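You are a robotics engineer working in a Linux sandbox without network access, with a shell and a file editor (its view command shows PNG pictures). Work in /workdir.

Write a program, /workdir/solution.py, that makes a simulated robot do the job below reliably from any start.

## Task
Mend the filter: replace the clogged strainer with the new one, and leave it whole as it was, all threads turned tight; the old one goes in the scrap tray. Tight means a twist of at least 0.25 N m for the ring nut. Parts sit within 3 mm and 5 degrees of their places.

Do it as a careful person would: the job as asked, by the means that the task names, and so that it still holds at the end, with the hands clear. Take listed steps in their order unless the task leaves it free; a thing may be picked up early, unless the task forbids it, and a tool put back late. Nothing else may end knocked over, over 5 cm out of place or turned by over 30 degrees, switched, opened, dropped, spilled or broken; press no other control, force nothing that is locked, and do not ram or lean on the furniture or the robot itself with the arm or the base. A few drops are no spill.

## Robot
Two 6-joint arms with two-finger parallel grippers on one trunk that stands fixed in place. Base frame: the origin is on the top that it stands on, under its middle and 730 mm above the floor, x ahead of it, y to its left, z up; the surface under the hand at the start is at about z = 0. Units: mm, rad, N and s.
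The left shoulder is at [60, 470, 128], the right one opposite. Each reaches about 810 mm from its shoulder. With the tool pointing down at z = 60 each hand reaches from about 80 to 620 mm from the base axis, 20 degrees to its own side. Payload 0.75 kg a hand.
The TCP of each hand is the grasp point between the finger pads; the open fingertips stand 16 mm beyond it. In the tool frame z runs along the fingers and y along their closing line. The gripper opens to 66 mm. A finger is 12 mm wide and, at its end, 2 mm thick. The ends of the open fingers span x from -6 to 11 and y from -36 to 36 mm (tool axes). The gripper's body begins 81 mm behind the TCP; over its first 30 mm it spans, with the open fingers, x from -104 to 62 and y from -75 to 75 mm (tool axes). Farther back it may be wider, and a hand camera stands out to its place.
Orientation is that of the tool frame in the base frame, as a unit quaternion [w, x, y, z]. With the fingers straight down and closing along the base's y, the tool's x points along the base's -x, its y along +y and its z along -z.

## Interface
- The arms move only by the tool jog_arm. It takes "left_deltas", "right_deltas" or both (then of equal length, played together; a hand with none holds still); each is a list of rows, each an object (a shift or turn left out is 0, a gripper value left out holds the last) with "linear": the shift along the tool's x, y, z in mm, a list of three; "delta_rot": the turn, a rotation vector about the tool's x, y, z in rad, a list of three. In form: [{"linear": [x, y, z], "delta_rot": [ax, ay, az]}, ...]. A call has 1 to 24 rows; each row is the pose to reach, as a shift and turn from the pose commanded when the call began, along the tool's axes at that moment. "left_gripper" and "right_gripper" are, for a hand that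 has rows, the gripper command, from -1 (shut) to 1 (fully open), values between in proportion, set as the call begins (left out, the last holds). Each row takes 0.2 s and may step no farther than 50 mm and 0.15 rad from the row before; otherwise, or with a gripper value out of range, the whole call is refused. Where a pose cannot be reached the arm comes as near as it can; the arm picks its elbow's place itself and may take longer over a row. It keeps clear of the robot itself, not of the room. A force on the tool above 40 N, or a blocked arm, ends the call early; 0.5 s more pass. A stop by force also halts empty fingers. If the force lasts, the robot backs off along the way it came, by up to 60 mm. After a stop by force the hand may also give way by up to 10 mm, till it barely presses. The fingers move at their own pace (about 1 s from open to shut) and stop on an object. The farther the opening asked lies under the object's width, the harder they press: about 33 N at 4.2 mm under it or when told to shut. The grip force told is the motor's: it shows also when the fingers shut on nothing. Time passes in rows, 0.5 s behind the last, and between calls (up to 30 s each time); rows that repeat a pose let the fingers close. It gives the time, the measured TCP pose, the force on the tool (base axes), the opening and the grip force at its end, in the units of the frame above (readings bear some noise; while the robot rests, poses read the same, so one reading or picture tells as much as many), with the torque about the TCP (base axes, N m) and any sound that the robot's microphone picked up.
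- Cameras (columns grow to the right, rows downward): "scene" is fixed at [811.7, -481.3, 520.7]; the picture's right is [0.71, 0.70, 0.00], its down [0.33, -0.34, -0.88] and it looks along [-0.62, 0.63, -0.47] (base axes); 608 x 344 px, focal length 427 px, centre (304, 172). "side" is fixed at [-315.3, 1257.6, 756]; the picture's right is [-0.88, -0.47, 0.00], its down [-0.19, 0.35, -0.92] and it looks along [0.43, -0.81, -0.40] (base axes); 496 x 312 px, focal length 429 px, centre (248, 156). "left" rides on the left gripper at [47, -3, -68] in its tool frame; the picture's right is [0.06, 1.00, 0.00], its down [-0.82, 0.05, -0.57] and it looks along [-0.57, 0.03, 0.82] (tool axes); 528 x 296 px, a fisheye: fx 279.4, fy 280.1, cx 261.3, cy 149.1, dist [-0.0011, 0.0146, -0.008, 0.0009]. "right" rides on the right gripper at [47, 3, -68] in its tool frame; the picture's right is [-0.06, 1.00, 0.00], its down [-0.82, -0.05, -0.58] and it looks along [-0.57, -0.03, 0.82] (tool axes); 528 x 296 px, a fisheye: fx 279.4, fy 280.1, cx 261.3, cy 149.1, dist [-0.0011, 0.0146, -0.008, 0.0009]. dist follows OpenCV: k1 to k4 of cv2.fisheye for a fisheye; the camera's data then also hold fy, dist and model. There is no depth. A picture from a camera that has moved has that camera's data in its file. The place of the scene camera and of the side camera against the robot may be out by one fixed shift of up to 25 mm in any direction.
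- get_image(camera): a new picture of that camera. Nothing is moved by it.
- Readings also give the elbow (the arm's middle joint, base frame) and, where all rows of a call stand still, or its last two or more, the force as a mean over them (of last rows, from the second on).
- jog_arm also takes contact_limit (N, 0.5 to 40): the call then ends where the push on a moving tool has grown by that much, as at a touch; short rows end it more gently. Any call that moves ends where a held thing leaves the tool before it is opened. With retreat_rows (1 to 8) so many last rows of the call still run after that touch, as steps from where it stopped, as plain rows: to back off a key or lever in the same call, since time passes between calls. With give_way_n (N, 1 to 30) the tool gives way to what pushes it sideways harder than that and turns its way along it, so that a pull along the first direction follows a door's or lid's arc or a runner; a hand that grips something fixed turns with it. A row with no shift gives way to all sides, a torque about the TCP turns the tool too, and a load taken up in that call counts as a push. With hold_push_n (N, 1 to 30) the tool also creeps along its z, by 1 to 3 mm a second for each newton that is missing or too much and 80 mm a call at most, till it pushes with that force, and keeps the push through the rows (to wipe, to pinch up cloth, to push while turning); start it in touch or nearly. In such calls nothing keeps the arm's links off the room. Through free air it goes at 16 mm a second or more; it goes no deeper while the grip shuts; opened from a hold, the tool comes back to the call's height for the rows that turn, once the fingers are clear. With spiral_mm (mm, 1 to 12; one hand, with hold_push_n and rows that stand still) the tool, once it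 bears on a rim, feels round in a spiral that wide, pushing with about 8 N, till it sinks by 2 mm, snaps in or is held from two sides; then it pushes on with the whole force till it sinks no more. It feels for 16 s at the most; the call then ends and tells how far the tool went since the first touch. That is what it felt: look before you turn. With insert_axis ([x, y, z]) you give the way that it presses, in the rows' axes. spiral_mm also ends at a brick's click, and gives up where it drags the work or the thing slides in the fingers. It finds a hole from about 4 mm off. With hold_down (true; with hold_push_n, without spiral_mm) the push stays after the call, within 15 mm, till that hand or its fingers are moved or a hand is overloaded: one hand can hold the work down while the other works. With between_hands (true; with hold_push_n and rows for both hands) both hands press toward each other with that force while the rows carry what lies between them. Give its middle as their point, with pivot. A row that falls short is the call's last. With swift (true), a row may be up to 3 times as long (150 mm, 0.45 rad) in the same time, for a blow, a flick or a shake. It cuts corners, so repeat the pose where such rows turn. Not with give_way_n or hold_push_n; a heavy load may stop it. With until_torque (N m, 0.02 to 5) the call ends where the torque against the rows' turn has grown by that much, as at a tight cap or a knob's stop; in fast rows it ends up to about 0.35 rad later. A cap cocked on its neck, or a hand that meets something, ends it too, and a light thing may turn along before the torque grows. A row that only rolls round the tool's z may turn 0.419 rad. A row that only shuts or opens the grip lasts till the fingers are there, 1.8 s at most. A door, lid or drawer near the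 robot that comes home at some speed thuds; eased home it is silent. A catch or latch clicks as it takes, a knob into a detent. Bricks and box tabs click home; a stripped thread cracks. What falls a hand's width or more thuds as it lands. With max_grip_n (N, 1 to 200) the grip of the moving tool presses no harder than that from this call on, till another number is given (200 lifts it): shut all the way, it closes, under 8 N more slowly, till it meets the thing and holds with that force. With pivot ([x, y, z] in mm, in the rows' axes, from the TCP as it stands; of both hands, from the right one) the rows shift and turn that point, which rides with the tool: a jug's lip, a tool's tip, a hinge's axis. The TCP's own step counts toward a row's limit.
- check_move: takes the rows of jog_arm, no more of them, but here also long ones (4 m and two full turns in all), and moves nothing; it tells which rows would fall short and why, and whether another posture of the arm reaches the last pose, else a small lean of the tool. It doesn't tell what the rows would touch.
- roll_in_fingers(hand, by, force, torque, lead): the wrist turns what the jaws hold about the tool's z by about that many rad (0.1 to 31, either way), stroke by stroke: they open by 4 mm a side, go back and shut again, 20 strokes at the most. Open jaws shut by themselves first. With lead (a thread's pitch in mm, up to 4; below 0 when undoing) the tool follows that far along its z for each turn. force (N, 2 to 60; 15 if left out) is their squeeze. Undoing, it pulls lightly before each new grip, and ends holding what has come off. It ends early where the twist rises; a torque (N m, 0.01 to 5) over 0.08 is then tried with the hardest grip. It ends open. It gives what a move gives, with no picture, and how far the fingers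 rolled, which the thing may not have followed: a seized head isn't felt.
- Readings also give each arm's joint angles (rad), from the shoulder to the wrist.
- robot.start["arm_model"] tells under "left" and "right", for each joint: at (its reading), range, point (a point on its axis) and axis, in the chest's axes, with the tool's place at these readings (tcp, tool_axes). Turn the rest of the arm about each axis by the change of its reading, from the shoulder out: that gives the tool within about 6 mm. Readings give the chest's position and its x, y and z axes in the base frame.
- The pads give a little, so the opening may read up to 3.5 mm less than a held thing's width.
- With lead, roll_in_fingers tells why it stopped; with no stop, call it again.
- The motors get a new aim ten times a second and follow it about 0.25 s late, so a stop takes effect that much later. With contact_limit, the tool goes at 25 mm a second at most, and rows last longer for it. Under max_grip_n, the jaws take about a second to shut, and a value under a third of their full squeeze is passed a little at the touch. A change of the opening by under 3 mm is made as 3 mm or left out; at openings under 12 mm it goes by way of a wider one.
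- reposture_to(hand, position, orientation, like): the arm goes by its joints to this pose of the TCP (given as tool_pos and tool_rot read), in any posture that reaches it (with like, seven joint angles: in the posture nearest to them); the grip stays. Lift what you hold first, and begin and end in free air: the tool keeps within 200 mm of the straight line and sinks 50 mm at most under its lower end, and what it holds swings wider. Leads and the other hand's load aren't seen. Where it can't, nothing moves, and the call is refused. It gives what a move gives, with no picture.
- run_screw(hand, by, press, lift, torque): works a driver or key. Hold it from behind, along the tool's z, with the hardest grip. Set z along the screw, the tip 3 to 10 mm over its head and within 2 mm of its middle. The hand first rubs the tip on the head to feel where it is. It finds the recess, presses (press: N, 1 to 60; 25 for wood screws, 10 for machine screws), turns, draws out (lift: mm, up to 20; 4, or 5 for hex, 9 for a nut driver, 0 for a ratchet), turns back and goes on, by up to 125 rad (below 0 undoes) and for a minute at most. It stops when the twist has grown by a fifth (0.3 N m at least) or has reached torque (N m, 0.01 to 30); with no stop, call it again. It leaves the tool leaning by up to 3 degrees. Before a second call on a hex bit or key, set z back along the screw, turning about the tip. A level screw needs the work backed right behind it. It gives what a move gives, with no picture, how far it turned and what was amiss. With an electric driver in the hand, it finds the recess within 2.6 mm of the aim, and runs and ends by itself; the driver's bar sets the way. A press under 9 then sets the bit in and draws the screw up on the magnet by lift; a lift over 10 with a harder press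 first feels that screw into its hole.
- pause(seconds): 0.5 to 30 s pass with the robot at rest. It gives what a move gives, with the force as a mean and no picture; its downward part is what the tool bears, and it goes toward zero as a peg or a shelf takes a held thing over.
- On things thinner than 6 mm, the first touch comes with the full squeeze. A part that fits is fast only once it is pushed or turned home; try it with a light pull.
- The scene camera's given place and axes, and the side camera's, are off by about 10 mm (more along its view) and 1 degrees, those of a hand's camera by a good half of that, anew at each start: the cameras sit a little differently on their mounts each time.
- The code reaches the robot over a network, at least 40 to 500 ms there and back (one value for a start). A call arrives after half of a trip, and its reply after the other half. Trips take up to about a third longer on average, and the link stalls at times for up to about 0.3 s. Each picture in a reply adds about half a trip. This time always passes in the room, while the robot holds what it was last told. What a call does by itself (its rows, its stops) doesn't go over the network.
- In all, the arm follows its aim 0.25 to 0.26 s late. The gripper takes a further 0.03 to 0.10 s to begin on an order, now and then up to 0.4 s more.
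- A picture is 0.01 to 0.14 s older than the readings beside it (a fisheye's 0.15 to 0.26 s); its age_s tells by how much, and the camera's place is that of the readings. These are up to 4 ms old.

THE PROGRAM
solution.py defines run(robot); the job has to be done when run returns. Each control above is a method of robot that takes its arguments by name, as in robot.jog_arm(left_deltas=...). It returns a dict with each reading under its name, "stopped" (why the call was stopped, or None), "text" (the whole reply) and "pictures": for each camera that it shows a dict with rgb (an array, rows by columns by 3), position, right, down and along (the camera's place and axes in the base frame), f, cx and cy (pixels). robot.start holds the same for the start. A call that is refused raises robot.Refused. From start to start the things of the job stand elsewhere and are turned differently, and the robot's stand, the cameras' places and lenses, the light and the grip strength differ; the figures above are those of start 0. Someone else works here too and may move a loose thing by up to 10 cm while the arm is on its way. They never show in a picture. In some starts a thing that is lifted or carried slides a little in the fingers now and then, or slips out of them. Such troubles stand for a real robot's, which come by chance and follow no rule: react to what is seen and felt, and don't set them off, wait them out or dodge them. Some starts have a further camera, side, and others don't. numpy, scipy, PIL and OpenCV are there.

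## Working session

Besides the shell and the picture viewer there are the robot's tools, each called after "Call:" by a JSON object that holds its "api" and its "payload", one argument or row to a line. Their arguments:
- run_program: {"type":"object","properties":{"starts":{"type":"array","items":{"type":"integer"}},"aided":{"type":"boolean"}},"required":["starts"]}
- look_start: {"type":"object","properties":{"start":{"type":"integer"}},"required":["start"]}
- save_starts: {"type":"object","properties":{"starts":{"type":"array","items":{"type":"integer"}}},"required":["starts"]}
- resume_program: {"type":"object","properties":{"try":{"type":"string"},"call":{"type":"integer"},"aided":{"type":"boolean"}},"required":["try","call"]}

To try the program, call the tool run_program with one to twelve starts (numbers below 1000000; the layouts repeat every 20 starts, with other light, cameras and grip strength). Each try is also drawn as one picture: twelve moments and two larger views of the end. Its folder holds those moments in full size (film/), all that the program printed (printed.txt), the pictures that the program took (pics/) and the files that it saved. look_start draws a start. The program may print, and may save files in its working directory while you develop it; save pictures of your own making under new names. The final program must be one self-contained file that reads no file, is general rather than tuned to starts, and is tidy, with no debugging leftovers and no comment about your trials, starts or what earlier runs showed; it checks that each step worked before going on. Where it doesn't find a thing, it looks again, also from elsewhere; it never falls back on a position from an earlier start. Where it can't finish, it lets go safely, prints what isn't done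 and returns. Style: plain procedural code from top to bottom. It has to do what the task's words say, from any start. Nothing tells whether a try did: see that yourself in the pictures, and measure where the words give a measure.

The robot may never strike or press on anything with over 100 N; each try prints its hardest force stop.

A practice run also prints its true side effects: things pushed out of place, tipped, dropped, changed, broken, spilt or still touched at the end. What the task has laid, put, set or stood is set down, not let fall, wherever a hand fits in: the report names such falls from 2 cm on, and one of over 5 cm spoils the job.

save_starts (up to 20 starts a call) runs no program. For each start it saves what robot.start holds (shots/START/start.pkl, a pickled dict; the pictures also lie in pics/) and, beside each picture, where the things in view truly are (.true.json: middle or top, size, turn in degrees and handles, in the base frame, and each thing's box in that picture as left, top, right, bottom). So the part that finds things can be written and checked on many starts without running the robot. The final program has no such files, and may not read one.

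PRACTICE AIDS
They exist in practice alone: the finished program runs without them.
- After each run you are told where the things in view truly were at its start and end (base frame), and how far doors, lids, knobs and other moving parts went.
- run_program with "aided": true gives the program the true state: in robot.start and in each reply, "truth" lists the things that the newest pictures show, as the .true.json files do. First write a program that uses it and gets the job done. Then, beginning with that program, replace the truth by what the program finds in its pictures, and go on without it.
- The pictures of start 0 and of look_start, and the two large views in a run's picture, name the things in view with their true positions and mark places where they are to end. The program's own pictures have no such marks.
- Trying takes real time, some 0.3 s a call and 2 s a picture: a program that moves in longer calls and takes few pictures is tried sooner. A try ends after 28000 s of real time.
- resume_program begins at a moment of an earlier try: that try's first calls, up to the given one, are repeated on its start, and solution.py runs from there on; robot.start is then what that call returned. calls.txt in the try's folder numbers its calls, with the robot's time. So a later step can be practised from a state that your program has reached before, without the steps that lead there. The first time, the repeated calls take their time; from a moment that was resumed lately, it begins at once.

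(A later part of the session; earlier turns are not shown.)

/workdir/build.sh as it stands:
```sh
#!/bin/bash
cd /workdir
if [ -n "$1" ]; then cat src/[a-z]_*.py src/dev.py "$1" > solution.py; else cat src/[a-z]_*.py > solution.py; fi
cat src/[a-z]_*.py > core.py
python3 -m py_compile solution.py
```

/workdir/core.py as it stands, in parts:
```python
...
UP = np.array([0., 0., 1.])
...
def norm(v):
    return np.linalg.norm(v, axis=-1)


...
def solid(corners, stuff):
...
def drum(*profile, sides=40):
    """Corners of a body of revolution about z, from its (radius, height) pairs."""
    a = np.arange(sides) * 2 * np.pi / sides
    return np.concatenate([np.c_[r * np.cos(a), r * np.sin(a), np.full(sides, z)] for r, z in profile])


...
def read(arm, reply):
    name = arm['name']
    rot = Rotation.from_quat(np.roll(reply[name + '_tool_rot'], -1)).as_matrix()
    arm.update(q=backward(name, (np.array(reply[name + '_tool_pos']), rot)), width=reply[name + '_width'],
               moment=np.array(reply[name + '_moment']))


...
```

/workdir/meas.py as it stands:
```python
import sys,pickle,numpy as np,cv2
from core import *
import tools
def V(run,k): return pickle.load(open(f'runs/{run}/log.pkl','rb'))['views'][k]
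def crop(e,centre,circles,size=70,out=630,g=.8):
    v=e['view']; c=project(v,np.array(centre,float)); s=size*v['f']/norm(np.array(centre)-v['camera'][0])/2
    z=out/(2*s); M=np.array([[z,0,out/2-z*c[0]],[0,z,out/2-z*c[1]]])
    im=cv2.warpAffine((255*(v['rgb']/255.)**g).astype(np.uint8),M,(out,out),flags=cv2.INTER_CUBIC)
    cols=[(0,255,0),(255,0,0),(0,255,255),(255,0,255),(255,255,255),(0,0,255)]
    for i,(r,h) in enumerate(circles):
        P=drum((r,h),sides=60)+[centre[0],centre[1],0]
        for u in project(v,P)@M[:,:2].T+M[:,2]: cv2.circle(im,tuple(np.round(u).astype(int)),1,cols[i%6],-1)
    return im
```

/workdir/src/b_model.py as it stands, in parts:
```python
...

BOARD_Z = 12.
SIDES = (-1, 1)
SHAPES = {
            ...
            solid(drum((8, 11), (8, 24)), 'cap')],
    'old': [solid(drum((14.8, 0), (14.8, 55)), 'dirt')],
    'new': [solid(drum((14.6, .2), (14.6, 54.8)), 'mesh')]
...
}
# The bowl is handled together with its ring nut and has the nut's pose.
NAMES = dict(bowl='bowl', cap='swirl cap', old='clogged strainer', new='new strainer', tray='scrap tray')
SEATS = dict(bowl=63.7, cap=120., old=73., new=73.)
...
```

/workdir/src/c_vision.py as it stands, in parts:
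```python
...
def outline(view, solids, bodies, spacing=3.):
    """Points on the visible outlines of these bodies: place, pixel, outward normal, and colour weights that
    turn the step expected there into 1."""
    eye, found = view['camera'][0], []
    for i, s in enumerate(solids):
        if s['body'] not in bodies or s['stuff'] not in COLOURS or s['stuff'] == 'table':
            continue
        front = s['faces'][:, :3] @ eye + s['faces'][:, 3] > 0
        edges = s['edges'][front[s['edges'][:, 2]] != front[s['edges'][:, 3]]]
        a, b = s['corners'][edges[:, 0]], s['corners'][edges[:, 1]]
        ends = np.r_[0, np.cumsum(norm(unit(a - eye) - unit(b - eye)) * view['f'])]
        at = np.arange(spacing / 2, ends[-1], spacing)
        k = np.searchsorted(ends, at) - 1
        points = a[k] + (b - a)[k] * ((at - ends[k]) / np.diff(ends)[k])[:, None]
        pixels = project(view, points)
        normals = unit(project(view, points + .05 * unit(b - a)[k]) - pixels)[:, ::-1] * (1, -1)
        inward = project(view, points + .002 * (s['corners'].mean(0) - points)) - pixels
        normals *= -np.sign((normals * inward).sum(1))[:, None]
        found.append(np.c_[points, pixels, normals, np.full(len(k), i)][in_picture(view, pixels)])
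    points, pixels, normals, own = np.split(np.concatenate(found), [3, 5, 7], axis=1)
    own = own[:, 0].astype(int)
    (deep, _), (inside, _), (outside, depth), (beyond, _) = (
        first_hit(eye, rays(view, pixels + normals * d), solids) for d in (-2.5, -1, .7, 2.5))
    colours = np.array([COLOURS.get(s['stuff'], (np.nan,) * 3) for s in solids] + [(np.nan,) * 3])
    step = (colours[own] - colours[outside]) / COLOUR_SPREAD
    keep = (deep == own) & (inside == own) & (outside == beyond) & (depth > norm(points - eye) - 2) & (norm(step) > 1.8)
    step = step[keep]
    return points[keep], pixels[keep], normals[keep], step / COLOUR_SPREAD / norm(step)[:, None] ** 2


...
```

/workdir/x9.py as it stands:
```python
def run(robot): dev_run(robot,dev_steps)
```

```bash
cd /workdir && cat src/e_job.py src/dev.py
```

```text
# ---------------------------------------------------------------- finding the things

EYE, SIGHT = np.array([47., 0, -68]), np.array([-.375, 0, .927])  # the camera's clear line of sight, tool frame
LOOKOUTS = [(0, 160), (0, -160), (-90, 0), (90, 40), (-110, 220), (-110, -220), (80, 220), (80, -220)]


def without(job, body):
    return {name: pose for name, pose in job.items() if name != body}


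def gaze_pose(arm, point, distance, lean=.26, swing=0.):
    rot = hand_rot(heading_to(arm, point) + swing, lean)
    return point - rot @ (EYE + distance * SIGHT), rot


def gaze(arm, job, point, distance, **options):
    """Point the camera at a place from about this far; False if the arm cannot."""
    solids = scene_solids(job)
    for farther, lean in grid_of([0, 50, 100], [.15, .3, .45, .6]):
        pose = gaze_pose(arm, np.array(point, float), distance + farther, lean)
        if reachable(arm, pose, .4) and clearance(arm, [pose], solids) > 25:
            travel(arm, job, pose, **options)
            return True
    return False


def rest(arm, job):
    point = chain(base_pose(arm, arm['calibration']), upright(*SHOULDERS[arm['name']] * (4, .8, 2)))[0]
    if norm(tool_pose(arm)[0] - point) > 40:
        travel(arm, job, (point, hand_rot(heading_to(arm, point))))


def find_filter(arm, job):
    """Place the robot's base in the job frame, from one arm's first picture of the filter."""
    for aim in ((330, 0, 50), (280, 80, 50), (350, -90, 50), (400, 80, 50)):
        arm['base'] = upright(0, 0, 0)
        move(arm, gaze_pose(arm, np.array(aim, float), 370), opening=OPEN)
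        view = snap(arm)
        calibrate_mount(arm, view)
        frame, arm['white'] = guess_job(view)
        arm['base'] = inverse(frame)
        arm['covariance'][BASE, BASE] = np.diag(CALIBRATION_SPREAD[BASE] * (4, 4, 1, 1, 1, 3)) ** 2
        view['camera'] = camera_pose(arm, arm['calibration'])
        if look(arm, job, view)['placed']:
            return
    raise Trouble('the filter was not found')


def calibrate(arm, job):
    """Look at the filter from several sides, with the fingers at two openings, until two pictures have fitted."""
    fitted = 0
    for distance, swing, opening in ((330, 0, OPEN), (250, .4, 36), (290, -.4, OPEN), (330, .2, 46), (260, 0, OPEN)):
        travel(arm, job, gaze_pose(arm, 50 * UP, distance, .3, swing), opening=opening)
        view = snap(arm)
        fitted += calibrate_mount(arm, view) & look(arm, job, view)['placed']
        if fitted == 2:
            return
    raise Trouble(f"the {arm['name']} hand's pictures do not fit the filter")


def bring_in(arms, arm, job):
    """Make room for this arm."""
    for other in arms.values():
        if other is not arm:
            rest(other, job)


def spot(arm, job, body, view):
    """Find a thing that stands on the board in this picture, and note its pose."""
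    others = scene_solids(without(job, body)) + hand_solids(arm, view['camera'])
    doubt = spread((5, 5, 0), (0, 0, .1 if body == 'tray' else 0))
    pose = match_body(view, body, job[body], doubt, others) if body in job else None
    if pose is None:
        places = grid_of(np.arange(-195, 160, 3.), np.arange(-305, 310, 3.), [BOARD_Z])
        places = places[norm(places - view['camera'][0]) < 450]
        rots = [turn_z(a) for a in np.arange(0, np.pi, .2)] if body == 'tray' else [LEVEL]
        matches = (match_body(view, body, guess, doubt, others) for guess in search_body(view, body, places, rots, others))
        pose = next(filter(None, matches), None)
    if pose is not None:
        job[body] = pose
    return pose is not None


def nearest_arm(arms, point):
    return min(arms.values(), key=lambda arm: norm((shoulder_of(arm) - point)[:2]))


def find(arms, job, body):
    """Look over the board for a thing, place by place, beginning near where it was last seen."""
    last = job.pop(body)[0][:2] if body in job else np.array([0, -160 if body == 'tray' else 160])
    for x, y in [last] + sorted(LOOKOUTS, key=lambda place: norm(place - last))[1:]:
        arm = nearest_arm(arms, (x, y, 0))
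        bring_in(arms, arm, job)
        if gaze(arm, job, (x, y, 30), 300, opening=OPEN) and spot(arm, job, body, look(arm, job)):
            return
    raise Trouble(f'the {NAMES[body]} was not found')


# ---------------------------------------------------------------- taking and setting down

PINCH = np.array([2., 0, 10])   # the point between the pads that goes on a part's axis
# For each part: the height of that point on it, its width there, and how far it must rise to come clear.
GRIPS = dict(bowl=(39, 43, 97), cap=(21, 16, 28), old=(38, 30, 40), new=(38, 30, 40))


def slack(body, place):
    """How far the ring nut sinks down the bowl, onto its flange, when the bowl is lifted from this place."""
    return (body == 'bowl') * (10. if place[2] < 30 else SEATS['bowl'] - NUT_TIGHT_Z)


def hold_at(body, lean):
    """The pose in the tool frame of an upright part that is gripped with this lean."""
    rot = hand_rot(0, lean).T
    return PINCH - rot[:, 2] * GRIPS[body][0], rot


def holding_pose(hold, place, heading):
    """The tool pose with this heading that stands a part so held upright at a place."""
    rot = hand_rot(heading)
    axis = rot @ hold[1][:, 2]
    rot = turn(unit(np.cross(axis, UP)) * np.arccos(min(axis[2], 1.))) @ rot
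    return place - rot @ hold[0], rot


def viewpoint(pose, lift):
    """A pose above and behind this one."""
    return pose[0] + (lift + 15) * UP + 40 * unit(pose[1][:, 0] * (1, 1, 0)), pose[1]


def roomy_pose(arm, job, body, hold, place):
    """A holding pose that can be reached, from above too, with room for the hand; None if there is none."""
    solids = [s for s in scene_solids(without(job, body)) if s['stuff'] != 'board' and gap(place[None] + 2 * UP, [s]) > 0
              and not (norm(place[:2]) < 5 and s['body'] != 'leaflet')]
    _, width, lift = GRIPS[body]
    for room in (15, 6):
        for swing in (0, .3, -.3, .6, -.6, .9, -.9, 1.3, -1.3):
            pose = holding_pose(hold, place, heading_to(arm, place) + swing)
            poses = [pose, raised(pose, lift), viewpoint(pose, lift)]
            if (all(reachable(arm, p, .4) for p in poses)
                    and clearance(dict(arm, held={}), poses, solids, min(width + 24, OPEN)) > room):
                return pose
    return None


def choose_grip(arms, job, body, target):
    """The arm and the hold with the least lean that can take a part from its place to a target."""
    places = job[body][0], target
    for lean in np.radians([10, 15, 20, 25, 30, 35]):
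        for arm in sorted(arms.values(), key=lambda a: max(norm((shoulder_of(a) - place)[:2]) for place in places)):
            if all(roomy_pose(arm, job, body, hold_at(body, lean), place) for place in places):
                return arm, hold_at(body, lean)
    raise Trouble(f'no arm can take the {NAMES[body]} where it has to go')


def free_place(arm, job, body):
    """A place on the board, well away from everything, where this arm can stand a part."""
    solids = [s for s in scene_solids(without(job, body)) if s['stuff'] not in ('board', 'table')]
    places = grid_of(np.arange(-140, 101, 20.), np.arange(-240, 241, 20.), [BOARD_Z])
    worth = [min(gap(place[None] + 5 * UP, solids), 80) - .05 * norm(place) - .04 * norm(place - shoulder_of(arm))
             for place in places]
    for place in places[np.argsort(worth)[::-1]]:
        if roomy_pose(arm, job, body, hold_at(body, np.radians(10)), place):
            return place
    raise Trouble(f'there is no free place for the {NAMES[body]}')


def creep(arm, line, distance, push):
    """Move up or down the plumb line of a pose in short steps, to this distance above the pose, or until the
    command leads the hand by push mm (by less at the pose itself).  Returns the height reached above the pose."""
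    height, lead = tool_pose(arm)[0][2] - line[0][2], 0.
    way = np.sign(distance - height)
    while way * (distance - height) > 1 and lead < (4.4 if way < 0 and height < 2.5 else push):
        step = 3. if height < 22 or lead else 6.
        follow(arm, [joints_for(arm, raised(line, height + way * step))], free=False, still=0)
        before, height = height, tool_pose(arm)[0][2] - line[0][2]
        lead = lead + step - way * (height - before) if way * (height - before) < step / 2 else 0.
    return height


def release(arm, opening):
    """Take the push off, then open the fingers."""
    send(arm, [arm['q'] + arm['sag']])
    arm['held'] = {}
    set_fingers(arm, opening)


def pick(arm, job, body, hold):
    """Grip a part and lift it clear.  False if it is not where it was, or the fingers missed it."""
    _, width, lift = GRIPS[body]
    opening, on_board = min(width + 24, OPEN), job[body][0][2] < 30
    for approach in (viewpoint, raised, None):
        place = job[body][0]
        grasp = roomy_pose(arm, job, body, hold, place)
        if grasp is None:
            return False
        if approach:
            travel(arm, job, approach(grasp, lift), opening=opening)
        else:
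            move(arm, raised(grasp, 6))
            settle(arm, grasp[0])
        view = look(arm, job)
        if on_board and not (spot(arm, job, body, view) and norm(job[body][0] - place) < 10):
            move(arm, raised(grasp, lift))
            return False
    settle(arm, grasp[0] + job[body][0] - place, 1.)
    if abs(set_fingers(arm, 0) - width + 1.4) > 3.5:
        release(arm, opening)
        move(arm, raised(grasp, lift))
        return False
    place = job.pop(body)[0]
    position, rot = chain(inverse(tool_pose(arm)), upright(*place - slack(body, place) * UP))
    arm['held'] = {body: (position * (1, 0, 1), turn_y(np.arctan2(rot[0, 2], rot[2, 2])))}
    line = tool_pose(arm)[0], grasp[1]
    clear = lift - 8 if not on_board else 12
    if creep(arm, line, clear, 30) < clear - 2:
        raise Trouble(f'the {NAMES[body]} does not come off')
    move(arm, raised(line, lift))
    return True


def check_hold(arm, job, body):
    """Look how a part lies in the fingers: it can slide along the pads and swing about their closing line."""
    view = look(arm, job)
    tool = tool_pose(arm)
    prior = chain(tool, arm['held'][body])
    axes = np.kron(np.eye(2), tool[1])
    doubt = axes @ spread((3, .5, 3), (.01, .08, .01), PINCH - arm['held'][body][0]) @ axes.T
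    pose = match_body(view, body, prior, doubt, scene_solids(job) + finger_solids(tool, arm['width']))
    note('hold', body, prior, pose)
    return view


def put(arm, job, body, place):
    """Stand the held part at a place, and let go once it bears on it."""
    _, width, lift = GRIPS[body]
    on_filter = norm(place[:2]) < 5
    goal = roomy_pose(arm, job, body, arm['held'][body], place - slack(body, place) * UP)
    travel(arm, job, raised(goal, lift))
    check_hold(arm, job, body)
    clear = lift - 8 if on_filter else 12
    if not on_filter:
        move(arm, raised(goal, clear + 4))
    settle(arm, goal[0] + clear * UP, .6 if on_filter else 3., 3.)
    height = creep(arm, goal, -8, 10)
    note('put', body, height)
    check_hold(arm, job, body)
    release(arm, min(width + 24, OPEN))
    job[body] = upright(*place)
    move(arm, raised(goal, lift))
    move(arm, viewpoint(goal, lift))
    look(arm, job)


def carry(arms, job, body, target):
    for _ in range(4):
        arm, hold = choose_grip(arms, job, body, target)
        bring_in(arms, arm, job)
        if pick(arm, job, body, hold):
            return put(arm, job, body, target)
        if job[body][0][2] < 30:
            find(arms, job, body)
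    raise Trouble(f'the {NAMES[body]} could not be gripped')


# ---------------------------------------------------------------- the ring nut

STROKE = 2.6        # the wrist rolls between minus and plus this
NUT_GRIP = 26.5     # the tool's height over the nut's lower edge; any lower, the hand would rub on the bowl
TIGHT = .45         # N m


def straddle(arm, job, height):
    """Bring the open fingers round the bowl from behind, and down to the nut."""
    rot = hand_rot(heading_to(arm, np.zeros(3)))
    above = (118 * UP, rot)
    travel(arm, job, (above[0] + 70 * rot[:, 0], rot), opening=OPEN)
    look(arm, job)
    move(arm, above)
    settle(arm, above[0], 1.5, 4.)
    look(arm, job)
    move(arm, ((height + 12) * UP, rot))
    settle(arm, (height + 12) * UP, .8, 4.)
    creep(arm, (height * UP, rot), 0, 10)


def roll(arm, to, rate, sink=0., **options):
    """Roll the wrist to an angle while the hand sinks by so much."""
    change = trim(arm, -sink * UP)
    change[5] = to - arm['command'][5]
    rows = int(np.ceil(abs(change[5]) / rate))
    return send(arm, [arm['command'] + change * k / rows for k in range(1, rows + 1)], **options)


def regrip(arm, angle, nut_z):
    roll(arm, angle, .4)
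    settle(arm, (nut_z + NUT_GRIP) * UP, 1., 1.8)
    if abs(set_fingers(arm, 0) - 56) > 3:
        raise Trouble('the fingers are not on the ring nut')


def twist(arm):
    """The torque with which the wrist turns the nut."""
    return STIFFNESS[5] * (arm['command'][5] - arm['q'][5])


def unscrew(arms, job):
    arm = nearest_arm(arms, np.zeros(3))
    bring_in(arms, arm, job)
    nut_z = NUT_TIGHT_Z
    straddle(arm, job, nut_z + NUT_GRIP)
    for stroke in range(5):
        regrip(arm, STROKE, nut_z)
        roll(arm, -STROKE, .3)
        note('unscrewed', arm)
        release(arm, OPEN)
        nut_z = min(nut_z + PITCH * STROKE / np.pi, SEATS['bowl'])
    roll(arm, 0, .4)
    job['bowl'] = upright(0, 0, SEATS['bowl'])
    leave_nut(arm)
    look(arm, job)


def tighten(arms, job):
    arm = nearest_arm(arms, np.zeros(3))
    bring_in(arms, arm, job)
    turned, tight = 0., False
    straddle(arm, job, SEATS['bowl'] + NUT_GRIP)
    while not tight and turned < 35:
        regrip(arm, -STROKE, max(SEATS['bowl'] - PITCH * turned / 2 / np.pi, NUT_TIGHT_Z))
        roll(arm, arm['command'][5] + .01, .3, 1.5)
        while not tight and arm['command'][5] < STROKE:
            step = .04 if twist(arm) > .22 else .13 if turned > 13 else .87
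            roll(arm, arm['command'][5] + step, .2, PITCH * step / 2 / np.pi * (turned < 20))
            turned, tight = turned + step, twist(arm) > TIGHT
            note('in %.2f' % turned, arm)
        release(arm, OPEN)
    roll(arm, 0, .4)
    job['bowl'] = upright(0, 0, NUT_TIGHT_Z)
    leave_nut(arm)
    look(arm, job)
    rest(arm, job)


def leave_nut(arm):
    rot = hand_rot(heading_to(arm, np.zeros(3)))
    move(arm, (120 * UP, rot))
    move(arm, (125 * UP + 70 * rot[:, 0], rot))


# ---------------------------------------------------------------- the job

def survey(arms, job):
    left, right = arms['left'], arms['right']
    for arm in arms.values():
        pin_command(arm)
    rest(right, dict(board=upright(0, 0, 0)))
    find_filter(left, job)
    right['base'] = base_pose(left, left['calibration'])
    calibrate(left, job)
    rest(left, job)
    calibrate(right, job)
    find(arms, job, 'tray')
    find(arms, job, 'new')


def set_aside(arms, job, body):
    carry(arms, job, body, free_place(nearest_arm(arms, np.zeros(3)), job, body))


def park_bowl(arms, job):
    set_aside(arms, job, 'bowl')


def park_cap(arms, job):
    set_aside(arms, job, 'cap')


def scrap(arms, job):
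    carry(arms, job, 'old', np.r_[job['tray'][0][:2], TRAY_FLOOR_Z])


def fit(body):
    return lambda arms, job: carry(arms, job, body, SEATS[body] * UP)


STEPS = [('find the parts', survey), ('unscrew the ring nut', unscrew), ('take off the bowl', park_bowl),
         ('take off the swirl cap', park_cap), ('put the clogged strainer in the scrap tray', scrap),
         ('fit the new strainer', fit('new')), ('fit the swirl cap', fit('cap')), ('fit the bowl', fit('bowl')),
         ('tighten the ring nut', tighten)]


def new_job():
    return dict(board=upright(0, 0, 0), head=upright(0, 0, 0), leaflet=upright(0, 0, 0), bowl=upright(0, 0, NUT_TIGHT_Z),
                cap=upright(0, 0, SEATS['cap']), old=upright(0, 0, SEATS['old']))


# ---------------------------------------------------------------- DEV
import pickle, os, traceback, copy, time
np.set_printoptions(suppress=True,linewidth=200,precision=1,floatmode='fixed')
DEV=dict(views=[],calls=[],truth={},n=0,last=None,moves=[],F=None)
LOG=open('log.txt','w')
def log(*a): print('#%d'%DEV['n'],*a,file=LOG,flush=True)
def keep_truth(t):
    for o in t or []:
        if 'centre' in o: DEV['truth'][o['name']]=dict(o,n=DEV['n'])
class Spy:
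    def __init__(s,r):
        s.r=r; s.start=r.start; s.Refused=r.Refused; keep_truth(r.start.get('truth'))
        if DEV['F'] is None and 'filter head' in DEV['truth']: DEV['F']=np.array(DEV['truth']['filter head']['centre'])*[1,1,0]
    def __getattr__(s,k):
        def f(**kw):
            try: out=getattr(s.r,k)(**kw)
            except s.r.Refused as e:
                DEV['n']+=1; log('REFUSED',k,e); raise
            DEV['n']+=1; keep_truth(out.get('truth'))
            if 'clock' in out: DEV['last']=out
            DEV['calls'].append((k,{a:b for a,b in kw.items() if 'deltas' not in a},{a:b for a,b in out.items() if a not in('pictures','text')}))
            extra=[l for l in out['text'].split('\n') if l.strip() and not l.startswith(('left','right','clock','chest','taken'))]
            if extra or out.get('stopped'): log(k,'>>',extra,out.get('stopped'))
            return out
        return f
TN=dict(bowl='ring nut',glass='filter bowl',cap='swirl cap',old='clogged strainer',new='strainer',tray='scrap tray',head='filter head')
TH=dict(bowl=10.4,glass=42,cap=12,old=27.5,new=27.5,tray=14,head=48.5)
def tr(*names):
    out=[]
    for n in names:
        o=DEV['truth'].get(TN[n])
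        if o and DEV['F'] is not None: out.append('%s%s y%d t%d%s'%(n,np.array(o['centre'])-DEV['F']-[0,0,TH[n]],o['yaw'],o['tilt'],'' if o['n']==DEV['n'] else '(old)'))
    return ' '.join(out)
def bare(arm): return copy.deepcopy({k:x for k,x in arm.items() if k!='robot'})
_look=look
def look(arm,job,view=None):
    before=tool_pose(arm); v=_look(arm,job,view)
    DEV['views'].append(dict(view={k:x for k,x in v.items() if k!='planes'},arm=bare(arm),job=dict(job),n=DEV['n'],truth=dict(DEV['truth']),F=DEV['F']))
    d=difference(tool_pose(arm),before)
    log('look',len(DEV['views'])-1,arm['name'][0],v['placed'],'at',tool_pose(arm)[0],'corr',d[:3],np.degrees(d[3:]))
    return v
_spot=spot
def spot(arm,job,body,view,*a,**k):
    r=_spot(arm,job,body,view,*a,**k); log('spot',body,r,job[body][0] if body in job else None,tr(body)); return r
_follow=follow
def follow(arm,path,*a,**k):
    q0=arm['q'].copy(); c0=arm['command'].copy(); goal=tool_pose(arm,path[-1])
    try: _follow(arm,path,*a,**k)
    finally:
        DEV['moves'].append(dict(name=arm['name'],q0=q0,c0=c0,q=arm['q'].copy(),c=arm['command'].copy(),path=np.array(path),n=DEV['n'],held=list(arm['held']),k=k,F=DEV['last'][arm['name']+'_wrist_force']))
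        d=difference(tool_pose(arm),goal)
        log('  mv',arm['name'][0],len(path),'at',tool_pose(arm)[0],'miss',d[:3],'%.1f'%np.degrees(norm(d[3:])),'w',arm['width'],'Fz',DEV['last'][arm['name']+'_wrist_force'][2],tr(*arm['held']))
def note(what,*a):
    if what=='hold':
        body,prior,pose=a; log('hold',body,'prior',prior[0],np.degrees(prior[1][:2,2]),'seen',None if pose is None else (pose[0],np.degrees(pose[1][:2,2])),tr(body))
    elif isinstance(a[0],dict): arm=a[0]; log(what,'q5 %.2f lag'%arm['q'][5],(arm['command']-arm['q']-arm['sag'])*1000,'M %.2f'%arm['moment'][2],'at',tool_pose(arm)[0],'w',arm['width'],*a[1:],tr('bowl','glass'))
    else: log(what,*a,tr(*[x for x in a if isinstance(x,str) and x in TN]))
def checkpoint(k,arms,job):
    pickle.dump(dict(arms={n:bare(a) for n,a in arms.items()},job=job,F=DEV['F'],n=DEV['n']),open('ck_%s.pkl'%k,'wb')); log('checkpoint',k)
def restore(robot,path):
    st=pickle.load(open(path,'rb')); DEV['F']=st['F']; DEV['n']=st['n']
    for a in st['arms'].values(): a['robot']=robot
    return st['arms'],st['job']
def dev_steps(robot,ck=None,first=0,last=99):
    if ck: arms,job=restore(robot,'/workdir/runs/%s/ck_%d.pkl'%(ck,first))
    else: arms,job={n:new_arm(robot,n) for n in SHOULDERS},new_job()
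    marks=[]
    try:
        for k,(what,step) in list(enumerate(STEPS))[first:last]:
            log('STEP',k,what); step(arms,job); checkpoint(k+1,arms,job); marks.append('%d:%d'%(k+1,DEV['n']))
    finally: print('ck',*marks)
    return arms,job
def dev_run(robot,body):
    try: body(Spy(robot))
    except Exception as e: log(traceback.format_exc()); print('FAILED',repr(e),[f.name for f in traceback.extract_tb(e.__traceback__)][3:])
    pickle.dump(dict(views=DEV['views'],calls=DEV['calls'],moves=DEV['moves']),open('log.pkl','wb'))
```

```bash
cd /workdir && ls runs/015_start54 runs/015_start54/film | head -60; tail -32 runs/015_start54/log.txt | cut -c1-260; cat t11.py; cat colstat.py; cat t10.py
```

```text
runs/015_start54:
calls.txt
ck_1.pkl
ck_2.pkl
ck_3.pkl
ck_4.pkl
ck_5.pkl
ck_6.pkl
ck_7.pkl
film
film.png
log.pkl
log.txt
pics
printed.txt
solution.py

runs/015_start54/film:
00_0s.png
01_32s.png
02_60s.png
03_81s.png
04_103s.png
05_132s.png
06_158s.png
07_199s.png
08_246s.png
09_308s.png
10_385s.png
11_475s.png
#300   mv l 1 at [-141.2  120.0   67.1] miss [-0.2  0.1  0.7] 0.3 w 41.3 Fz -3.1 bowl[-140.0  118.0   12.6] y-51 t0
#301   mv l 1 at [-141.7  121.3   69.2] miss [-0.7  1.5 -0.9] 0.3 w 41.3 Fz -7.4 bowl[-141.0  120.0   12.6] y-50 t0
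#302   mv l 1 at [-140.5  119.6   72.0] miss [ 0.5 -0.2 -0.2] 0.1 w 41.3 Fz -7.5 bowl[-140.0  119.0   13.6] y-51 t1
#303   mv l 1 at [-140.4  119.6   74.1] miss [ 0.6 -0.2 -0.9] 0.1 w 41.3 Fz -7.6 bowl[-140.0  119.0   15.6] y-51 t1
#304 jog_arm >> ['stopped in row 7 (left hand): the held thing left the tool; the commanded pose is now the measured one'] stopped in row 7 (left hand): the held thing left the tool; the commanded pose is now the measured one
#305   mv l 6 at [-142.1  120.5  159.6] miss [-1.1  0.6  1.4] 0.5 w 0.0 Fz -0.8 bowl[-146.0  111.0   12.6] y-48 t0
#305 Traceback (most recent call last):
  File "solution.py", line 1157, in dev_run
    try: body(Spy(robot))
         ~~~~^^^^^^^^^^^^
  File "solution.py", line 1153, in dev_steps
    log('STEP',k,what); step(arms,job); checkpoint(k+1,arms,job); marks.append('%d:%d'%(k+1,DEV['n']))
                        ~~~~^^^^^^^^^^
  File "solution.py", line 1070, in <lambda>
    return lambda arms, job: carry(arms, job, body, SEATS[body] * UP)
                             ~~~~~^^^^^^^^^^^^^^^^^^^^^^^^^^^^^^^^^^^
  File "solution.py", line 945, in carry
    if pick(arm, job, body, hold):
       ~~~~^^^^^^^^^^^^^^^^^^^^^^
  File "solution.py", line 904, in pick
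    move(arm, raised(line, lift))
    ~~~~^^^^^^^^^^^^^^^^^^^^^^^^^
  File "solution.py", line 586, in move
    follow(arm, straight_path(arm, arm['q'], goal), still=2, **options)
    ~~~~~~^^^^^^^^^^^^^^^^^^^^^^^^^^^^^^^^^^^^^^^^^^^^^^^^^^^^^^^^^^^^^
  File "solution.py", line 1131, in follow
    try: _follow(arm,path,*a,**k)
         ~~~~~~~^^^^^^^^^^^^^^^^^
  File "solution.py", line 567, in follow
    raise Trouble(f"the {arm['name']} hand was stopped: {stopped}")
<run_path>.Trouble: the left hand was stopped: stopped in row 7 (left hand): the held thing left the tool; the commanded pose is now the measured one

from t10 import *
def dbg(e,body,pose,held=False,size=110,out=470,reach=2.5):
    v=prep(e); job={k:p for k,p in e['job'].items() if k!=body}
    tool=tool_pose(e['arm'])
    others=scene_solids(job)+finger_solids(tool,e['arm']['width'])
    P,px,nr,w=outline(v,others+placed(SHAPES[body],pose,body),(body,),2.)
    ed,st=find_edges(v['planes'],w,px,nr,reach); miss=((px-ed)*nr).sum(1)
    centre=pose[0]+pose[1][:,2]*dict(new=35,old=35,cap=12,bowl=30)[body]
    c=project(v,centre); s=size*v['f']/norm(centre-v['camera'][0])/2; z=out/(2*s); M=np.array([[z,0,out/2-z*c[0]],[0,z,out/2-z*c[1]]])
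    im=cv2.warpAffine(v['rgb'],M,(out,out),flags=cv2.INTER_CUBIC)
    for p,q,s_,m in zip(px,ed,st,miss):
        u=(q if s_>0 else p)@M[:,:2].T+M[:,2]
        cv2.circle(im,tuple(np.round(u).astype(int)),1,(255,0,0) if s_==0 else (0,255,0) if abs(m)<1.2 else (255,255,0),-1)
    return im
def finals(run,body):
    L=views(run); out=[]
    for k,e in enumerate(L):
        if body in e['job'] and not e['arm']['held'] and norm(tool_pose(e['arm'])[0]-e['job'][body][0]-45*UP)<20 and e['job'][body][0][2]<30: out.append(e)
    return out
if __name__=='__main__':
    ims=[]
    for n in (41,43,51,54,55,58):
        e=finals(f'015_start{n}','new')[0]; ims.append(tools.label(dbg(e,'new',e['job']['new'],size=80),n))
    for n in (41,43,54):
        for e in views(f'015_start{n}'):
            if 'new' in e['arm']['held']: ims.append(tools.label(dbg(e,'new',chain(tool_pose(e['arm']),e['arm']['held']['new']),size=80),n))
    tools.save('v/a.png',tools.grid(ims,4))
from meas import *
import collections
def stats(entries,fix=None,drop=()):
    acc=collections.defaultdict(list)
    for e in entries:
        v=e['view']; job={k:p for k,p in e['job'].items() if k not in drop}
        if fix: job.update(fix)
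        S=scene_solids(job)+hand_solids(e['arm'],v['camera'])
        g=np.stack(np.meshgrid(np.arange(0,528,2),np.arange(0,296,2)),-1)
        idx,_=first_hit(v['camera'][0],rays(v,g.reshape(-1,2)),S); idx=idx.reshape(g.shape[:2])
        white=board_colour(v,S)
        if white is None: continue
        P=cv2.GaussianBlur(colour_planes(v['rgb'],white),(0,0),.7)[::2,::2]
        st=np.array([s['stuff'] for s in S]+['none'])[idx]
        for k in np.unique(st):
            m=cv2.erode((st==k).astype(np.uint8),np.ones((3,3)))>0
            if m.sum()>10: acc[k].append(P[m])
    for k,a in acc.items():
        A=np.concatenate(a); print('%7s n=%2d'%(k,len(a)),' '.join('[%5.2f %5.2f %5.2f]'%tuple(np.percentile(A[:,c],[10,50,90])) for c in range(3)))
def views(run): return pickle.load(open(f'runs/{run}/log.pkl','rb'))['views']
from colstat import *
import core,time
_al=core.align
def al(*a):
    r=_al(*a); al.last=r[2:]; return r
core.align=al
def prep(e):
    v=dict(e['view']); v['planes']=cv2.GaussianBlur(colour_planes(v['rgb'],e['arm']['white']),(0,0),.7); return v
def fixjob(job):
    job=dict(job)
    if 'nut' in job: job['bowl']=job.pop('nut')
    return job
def test(e,body,tag):
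    v=prep(e); job=fixjob(e['job']); true=job.pop(body,None)
    others=scene_solids(job)+hand_solids(e['arm'],v['camera'])
    t=time.time()
    places=grid_of(np.arange(-195,160,3.),np.arange(-305,310,3.),[12.]) if body!='tray' else grid_of(np.arange(-195,160,6.),np.arange(-305,310,6.),[12.])
    sc,pose=search_body(v,body,places,[LEVEL] if body!='tray' else [turn_z(a) for a in np.arange(0,3.1,.2)],others)
    r=match_body(v,body,pose,spread((5,5,0),(0,0,.1*(body=='tray'))),others)
    print(tag,body,'score %.2f'%sc,'coarse',(pose[0]-true[0])[:2].round(1) if true else pose[0],'fine',None if r is None else ((r[0]-true[0])[:2].round(1) if true else r[0].round()),al.last[0],'%.2f'%al.last[1],'%.1fs'%(time.time()-t))
if __name__=='__main__':
    for n in (21,23,34,38,44):
        L=views(f'012_start{n}')
        for k in range(1,len(L)): test(L[k],'new',(n,k))
        test(L[-1],'tray',n)
```

```bash
cd /workdir && cat tools.py meas.py show.py; python3 - <<'E'
from PIL import Image
im=Image.open('/workdir/runs/015_start54/film.png'); print(im.size)
E
```

```text
import pickle, json, numpy as np, cv2
def load(i): return pickle.load(open(f'shots/{i}/start.pkl','rb'))
def truth(i):
    out={}
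    import glob
    for f in glob.glob(f'shots/{i}/pics/*.true.json'):
        for o in json.load(open(f))['things']:
            if 'centre' in o: out[o['name']]=o
    return out
def save(name,rgb): cv2.imwrite(name,cv2.cvtColor(np.ascontiguousarray(rgb),cv2.COLOR_RGB2BGR))
def read(name): return cv2.cvtColor(cv2.imread(name),cv2.COLOR_BGR2RGB)
def grid(ims,cols,size=None):
    if size: ims=[cv2.resize(i,size,interpolation=cv2.INTER_CUBIC) for i in ims]
    h=max(i.shape[0] for i in ims); w=max(i.shape[1] for i in ims)
    rows=(len(ims)+cols-1)//cols
    G=np.zeros((rows*h,cols*w,3),np.uint8)
    for k,i in enumerate(ims):
        G[k//cols*h:k//cols*h+i.shape[0],k%cols*w:k%cols*w+i.shape[1]]=i
    return G
def project(pic,P,pose=None):
    """world points -> pixels. pose=(position,Rcam) overrides the given one"""
    if pose is None: pose=(pic['position'],np.stack([pic['right'],pic['down'],pic['along']],1))
    c=(np.asarray(P,float)-pose[0])@pose[1]
    if pic.get('model')=='fisheye':
        r=np.hypot(c[...,0],c[...,1])+1e-9; t=np.arctan2(r,c[...,2]); k=pic['dist']; t2=t*t
        s=t*(1+t2*(k[0]+t2*(k[1]+t2*(k[2]+t2*k[3]))))/r
        return np.stack([pic['f']*s*c[...,0]+pic['cx'],pic['fy']*s*c[...,1]+pic['cy']],-1)
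    return np.stack([pic['f']*c[...,0]/c[...,2]+pic['cx'],pic['f']*c[...,1]/c[...,2]+pic['cy']],-1)
def rays(pic,uv):
    uv=np.asarray(uv,float)
    x=(uv[...,0]-pic['cx'])/pic['f']; y=(uv[...,1]-pic['cy'])/pic.get('fy',pic['f'])
    if pic.get('model')=='fisheye':
        td=np.hypot(x,y)+1e-12; t=td.copy(); k=pic['dist']
        for _ in range(8):
            t2=t*t; t=td/(1+t2*(k[0]+t2*(k[1]+t2*(k[2]+t2*k[3]))))
        return np.stack([np.sin(t)*x/td,np.sin(t)*y/td,np.cos(t)],-1)
    d=np.stack([x,y,np.ones_like(x)],-1); return d/np.linalg.norm(d,axis=-1,keepdims=True)
def circ(c,r,z,n=60):
    a=np.linspace(0,2*np.pi,n); return np.stack([c[0]+r*np.cos(a),c[1]+r*np.sin(a),np.full(n,z)],1)
def rect(c,sx,sy,z,n=20):
    k=np.array([[-1,-1],[1,-1],[1,1],[-1,1],[-1,-1]])*[sx/2,sy/2]+c[:2]
    P=np.concatenate([np.linspace(k[i],k[i+1],n) for i in range(4)])
    return np.c_[P,np.full(len(P),z)]
def draw(im,uv,col=(0,255,0),s=1):
    cv2.polylines(im,[np.round((np.clip(uv,-5000,5000)*s+(s-1)/2)*16).astype(np.int32)],False,col,1,cv2.LINE_AA,4)
def label(im,t): cv2.putText(im,str(t),(4,16),0,0.55,(255,0,255),2); return im
import sys,pickle,numpy as np,cv2
from core import *
import tools
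def V(run,k): return pickle.load(open(f'runs/{run}/log.pkl','rb'))['views'][k]
def crop(e,centre,circles,size=70,out=630,g=.8):
    v=e['view']; c=project(v,np.array(centre,float)); s=size*v['f']/norm(np.array(centre)-v['camera'][0])/2
    z=out/(2*s); M=np.array([[z,0,out/2-z*c[0]],[0,z,out/2-z*c[1]]])
    im=cv2.warpAffine((255*(v['rgb']/255.)**g).astype(np.uint8),M,(out,out),flags=cv2.INTER_CUBIC)
    cols=[(0,255,0),(255,0,0),(0,255,255),(255,0,255),(255,255,255),(0,0,255)]
    for i,(r,h) in enumerate(circles):
        P=drum((r,h),sides=60)+[centre[0],centre[1],0]
        for u in project(v,P)@M[:,:2].T+M[:,2]: cv2.circle(im,tuple(np.round(u).astype(int)),1,cols[i%6],-1)
    return im
import sys,pickle,numpy as np,cv2
from core import *
import tools
def overlay(e,z=1.0,bodies=None,extra=None):
    v=e['view']; arm=e['arm']; im=cv2.resize((255*(v['rgb']/255.)**.8).astype(np.uint8),None,fx=z,fy=z,interpolation=cv2.INTER_CUBIC)
    job=dict(e['job'],**(extra or {}))
    S=scene_solids(job)+hand_solids(arm,v['camera'])
    for s in S:
        if s['stuff'] in('table','paper','finger') or (bodies is not None and s['body'] not in bodies): continue
        front=s['faces'][:,:3]@v['camera'][0]+s['faces'][:,3]>0
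        for a,b,_,_ in s['edges'][front[s['edges'][:,2]]!=front[s['edges'][:,3]]]:
            A,B=s['corners'][a],s['corners'][b]; n=max(1,int(norm(A-B)/2)); P=A+(B-A)*((np.arange(n)+.5)/n)[:,None]
            _,d=first_hit(v['camera'][0],unit(P-v['camera'][0]),S); P=P[d>norm(P-v['camera'][0])-1]
            for u in project(v,P):
                u=np.round(u*z+(z-1)/2).astype(int)
                if 0<=u[0]<im.shape[1] and 0<=u[1]<im.shape[0]: im[u[1],u[0]]=(0,255,0)
    return im
if __name__=='__main__':
    L=pickle.load(open(f'runs/{sys.argv[1]}/log.pkl','rb'))['views']; ks=eval(sys.argv[2]); z=float(sys.argv[3]) if len(sys.argv)>3 else 1.2
    bodies=eval(sys.argv[4]) if len(sys.argv)>4 else None
    tools.save('v/a.png',tools.grid([tools.label(overlay(L[k],z,bodies),k) for k in ks],int(1920/528/z)))
(1280, 1000)
```

View /workdir/runs/015_start54/film.png

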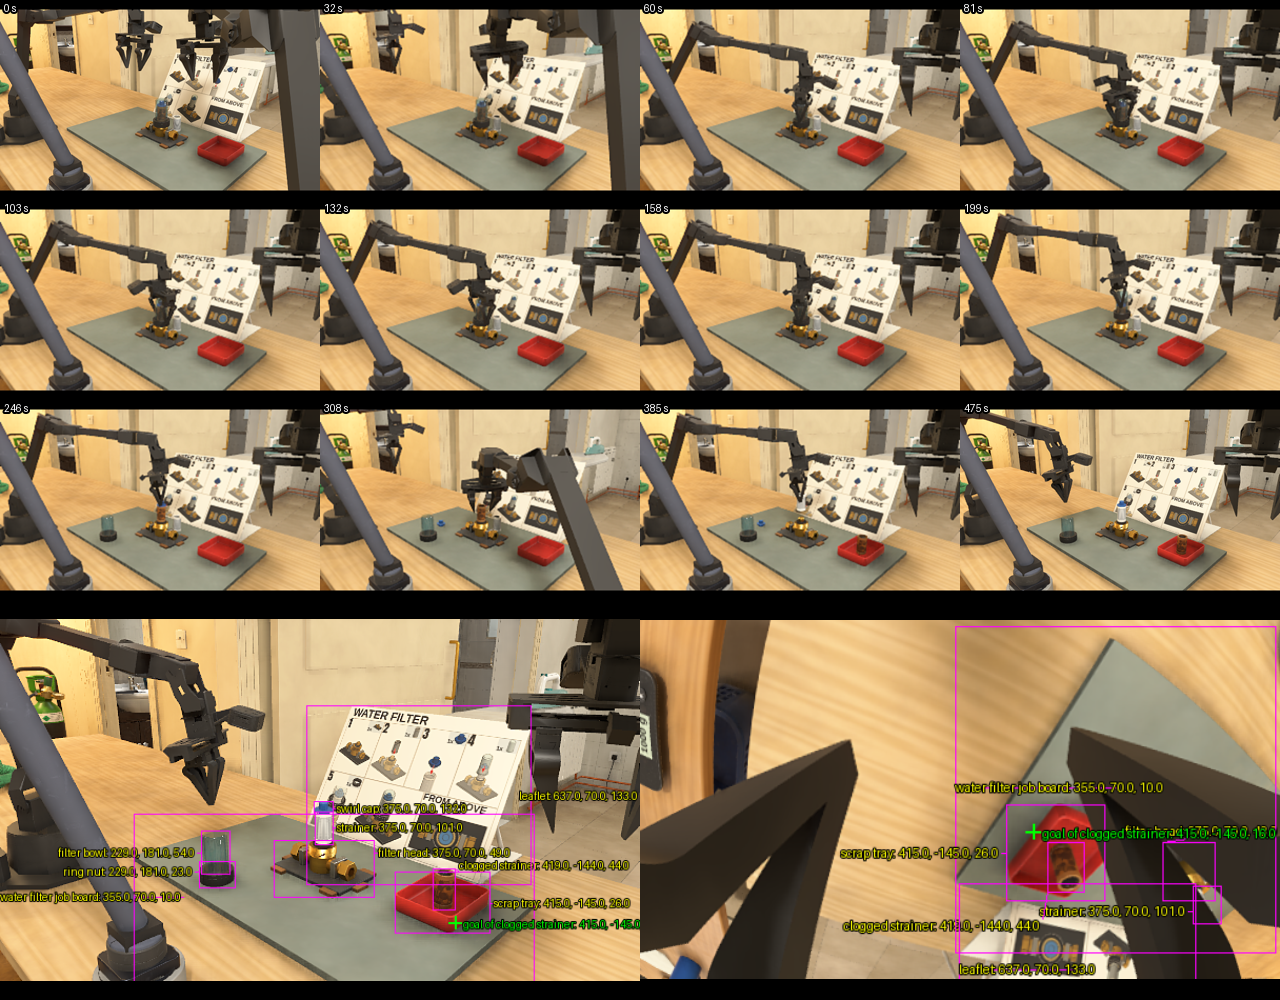

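```bash
cd /workdir && python3 - <<'E'
import re
p='src/b_model.py'; s=open(p).read()
old=s[s.index("    'old': [solid(drum((14.8, 0)"):s.index("}\n# The bowl is handled")]
new="""    'old': strainer('dirt', 'dirt'),
    'new': strainer('mesh', 'rim'),
"""
s=s.replace(old,new)
s=s.replace("""BOARD_Z = 12.
""",'''def strainer(mesh, rim):
    """A tube of mesh, dark inside, between two rings that are built from wedges."""
    ring = drum((11.4, 0), (15, 0), (11.4, 6), (15, 6), sides=48).reshape(4, 48, 3)
    return ([solid(drum((14.6, 6), (14.6, 49)), mesh), solid(drum((11.4, 5.9), (11.4, 49.1)), 'bore')]
            + [solid(ring.take(range(k, k + 4), 1, mode='wrap').reshape(-1, 3) + z * UP, rim)
               for k in range(0, 48, 3) for z in (0, 49)])


BOARD_Z = 12.
''')
open(p,'w').write(s)
p='src/c_vision.py'; s=open(p).read()
s=s.replace("""    keep = (deep == own) & (inside == own) & (outside == beyond) & (depth > norm(points - eye) - 2) & (norm(step) > 1.8)
""","""    stuff = np.array([s['stuff'] for s in solids] + ['nothing'])
    keep = ((stuff[deep] == stuff[own]) & (stuff[inside] == stuff[own]) & (stuff[outside] == stuff[beyond])
            & (abs(near - norm(points - eye)) < 8) & (depth > norm(points - eye) - 2) & (norm(step) > 1.8))
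""")
s=s.replace("(deep, _), (inside, _), (outside, depth)","(deep, _), (inside, near), (outside, depth)")
open(p,'w').write(s)
E
./build.sh x9.py; time python3 t11.py
```

```text
real	0m2.065s
user	0m2.116s
sys	0m0.142s
```

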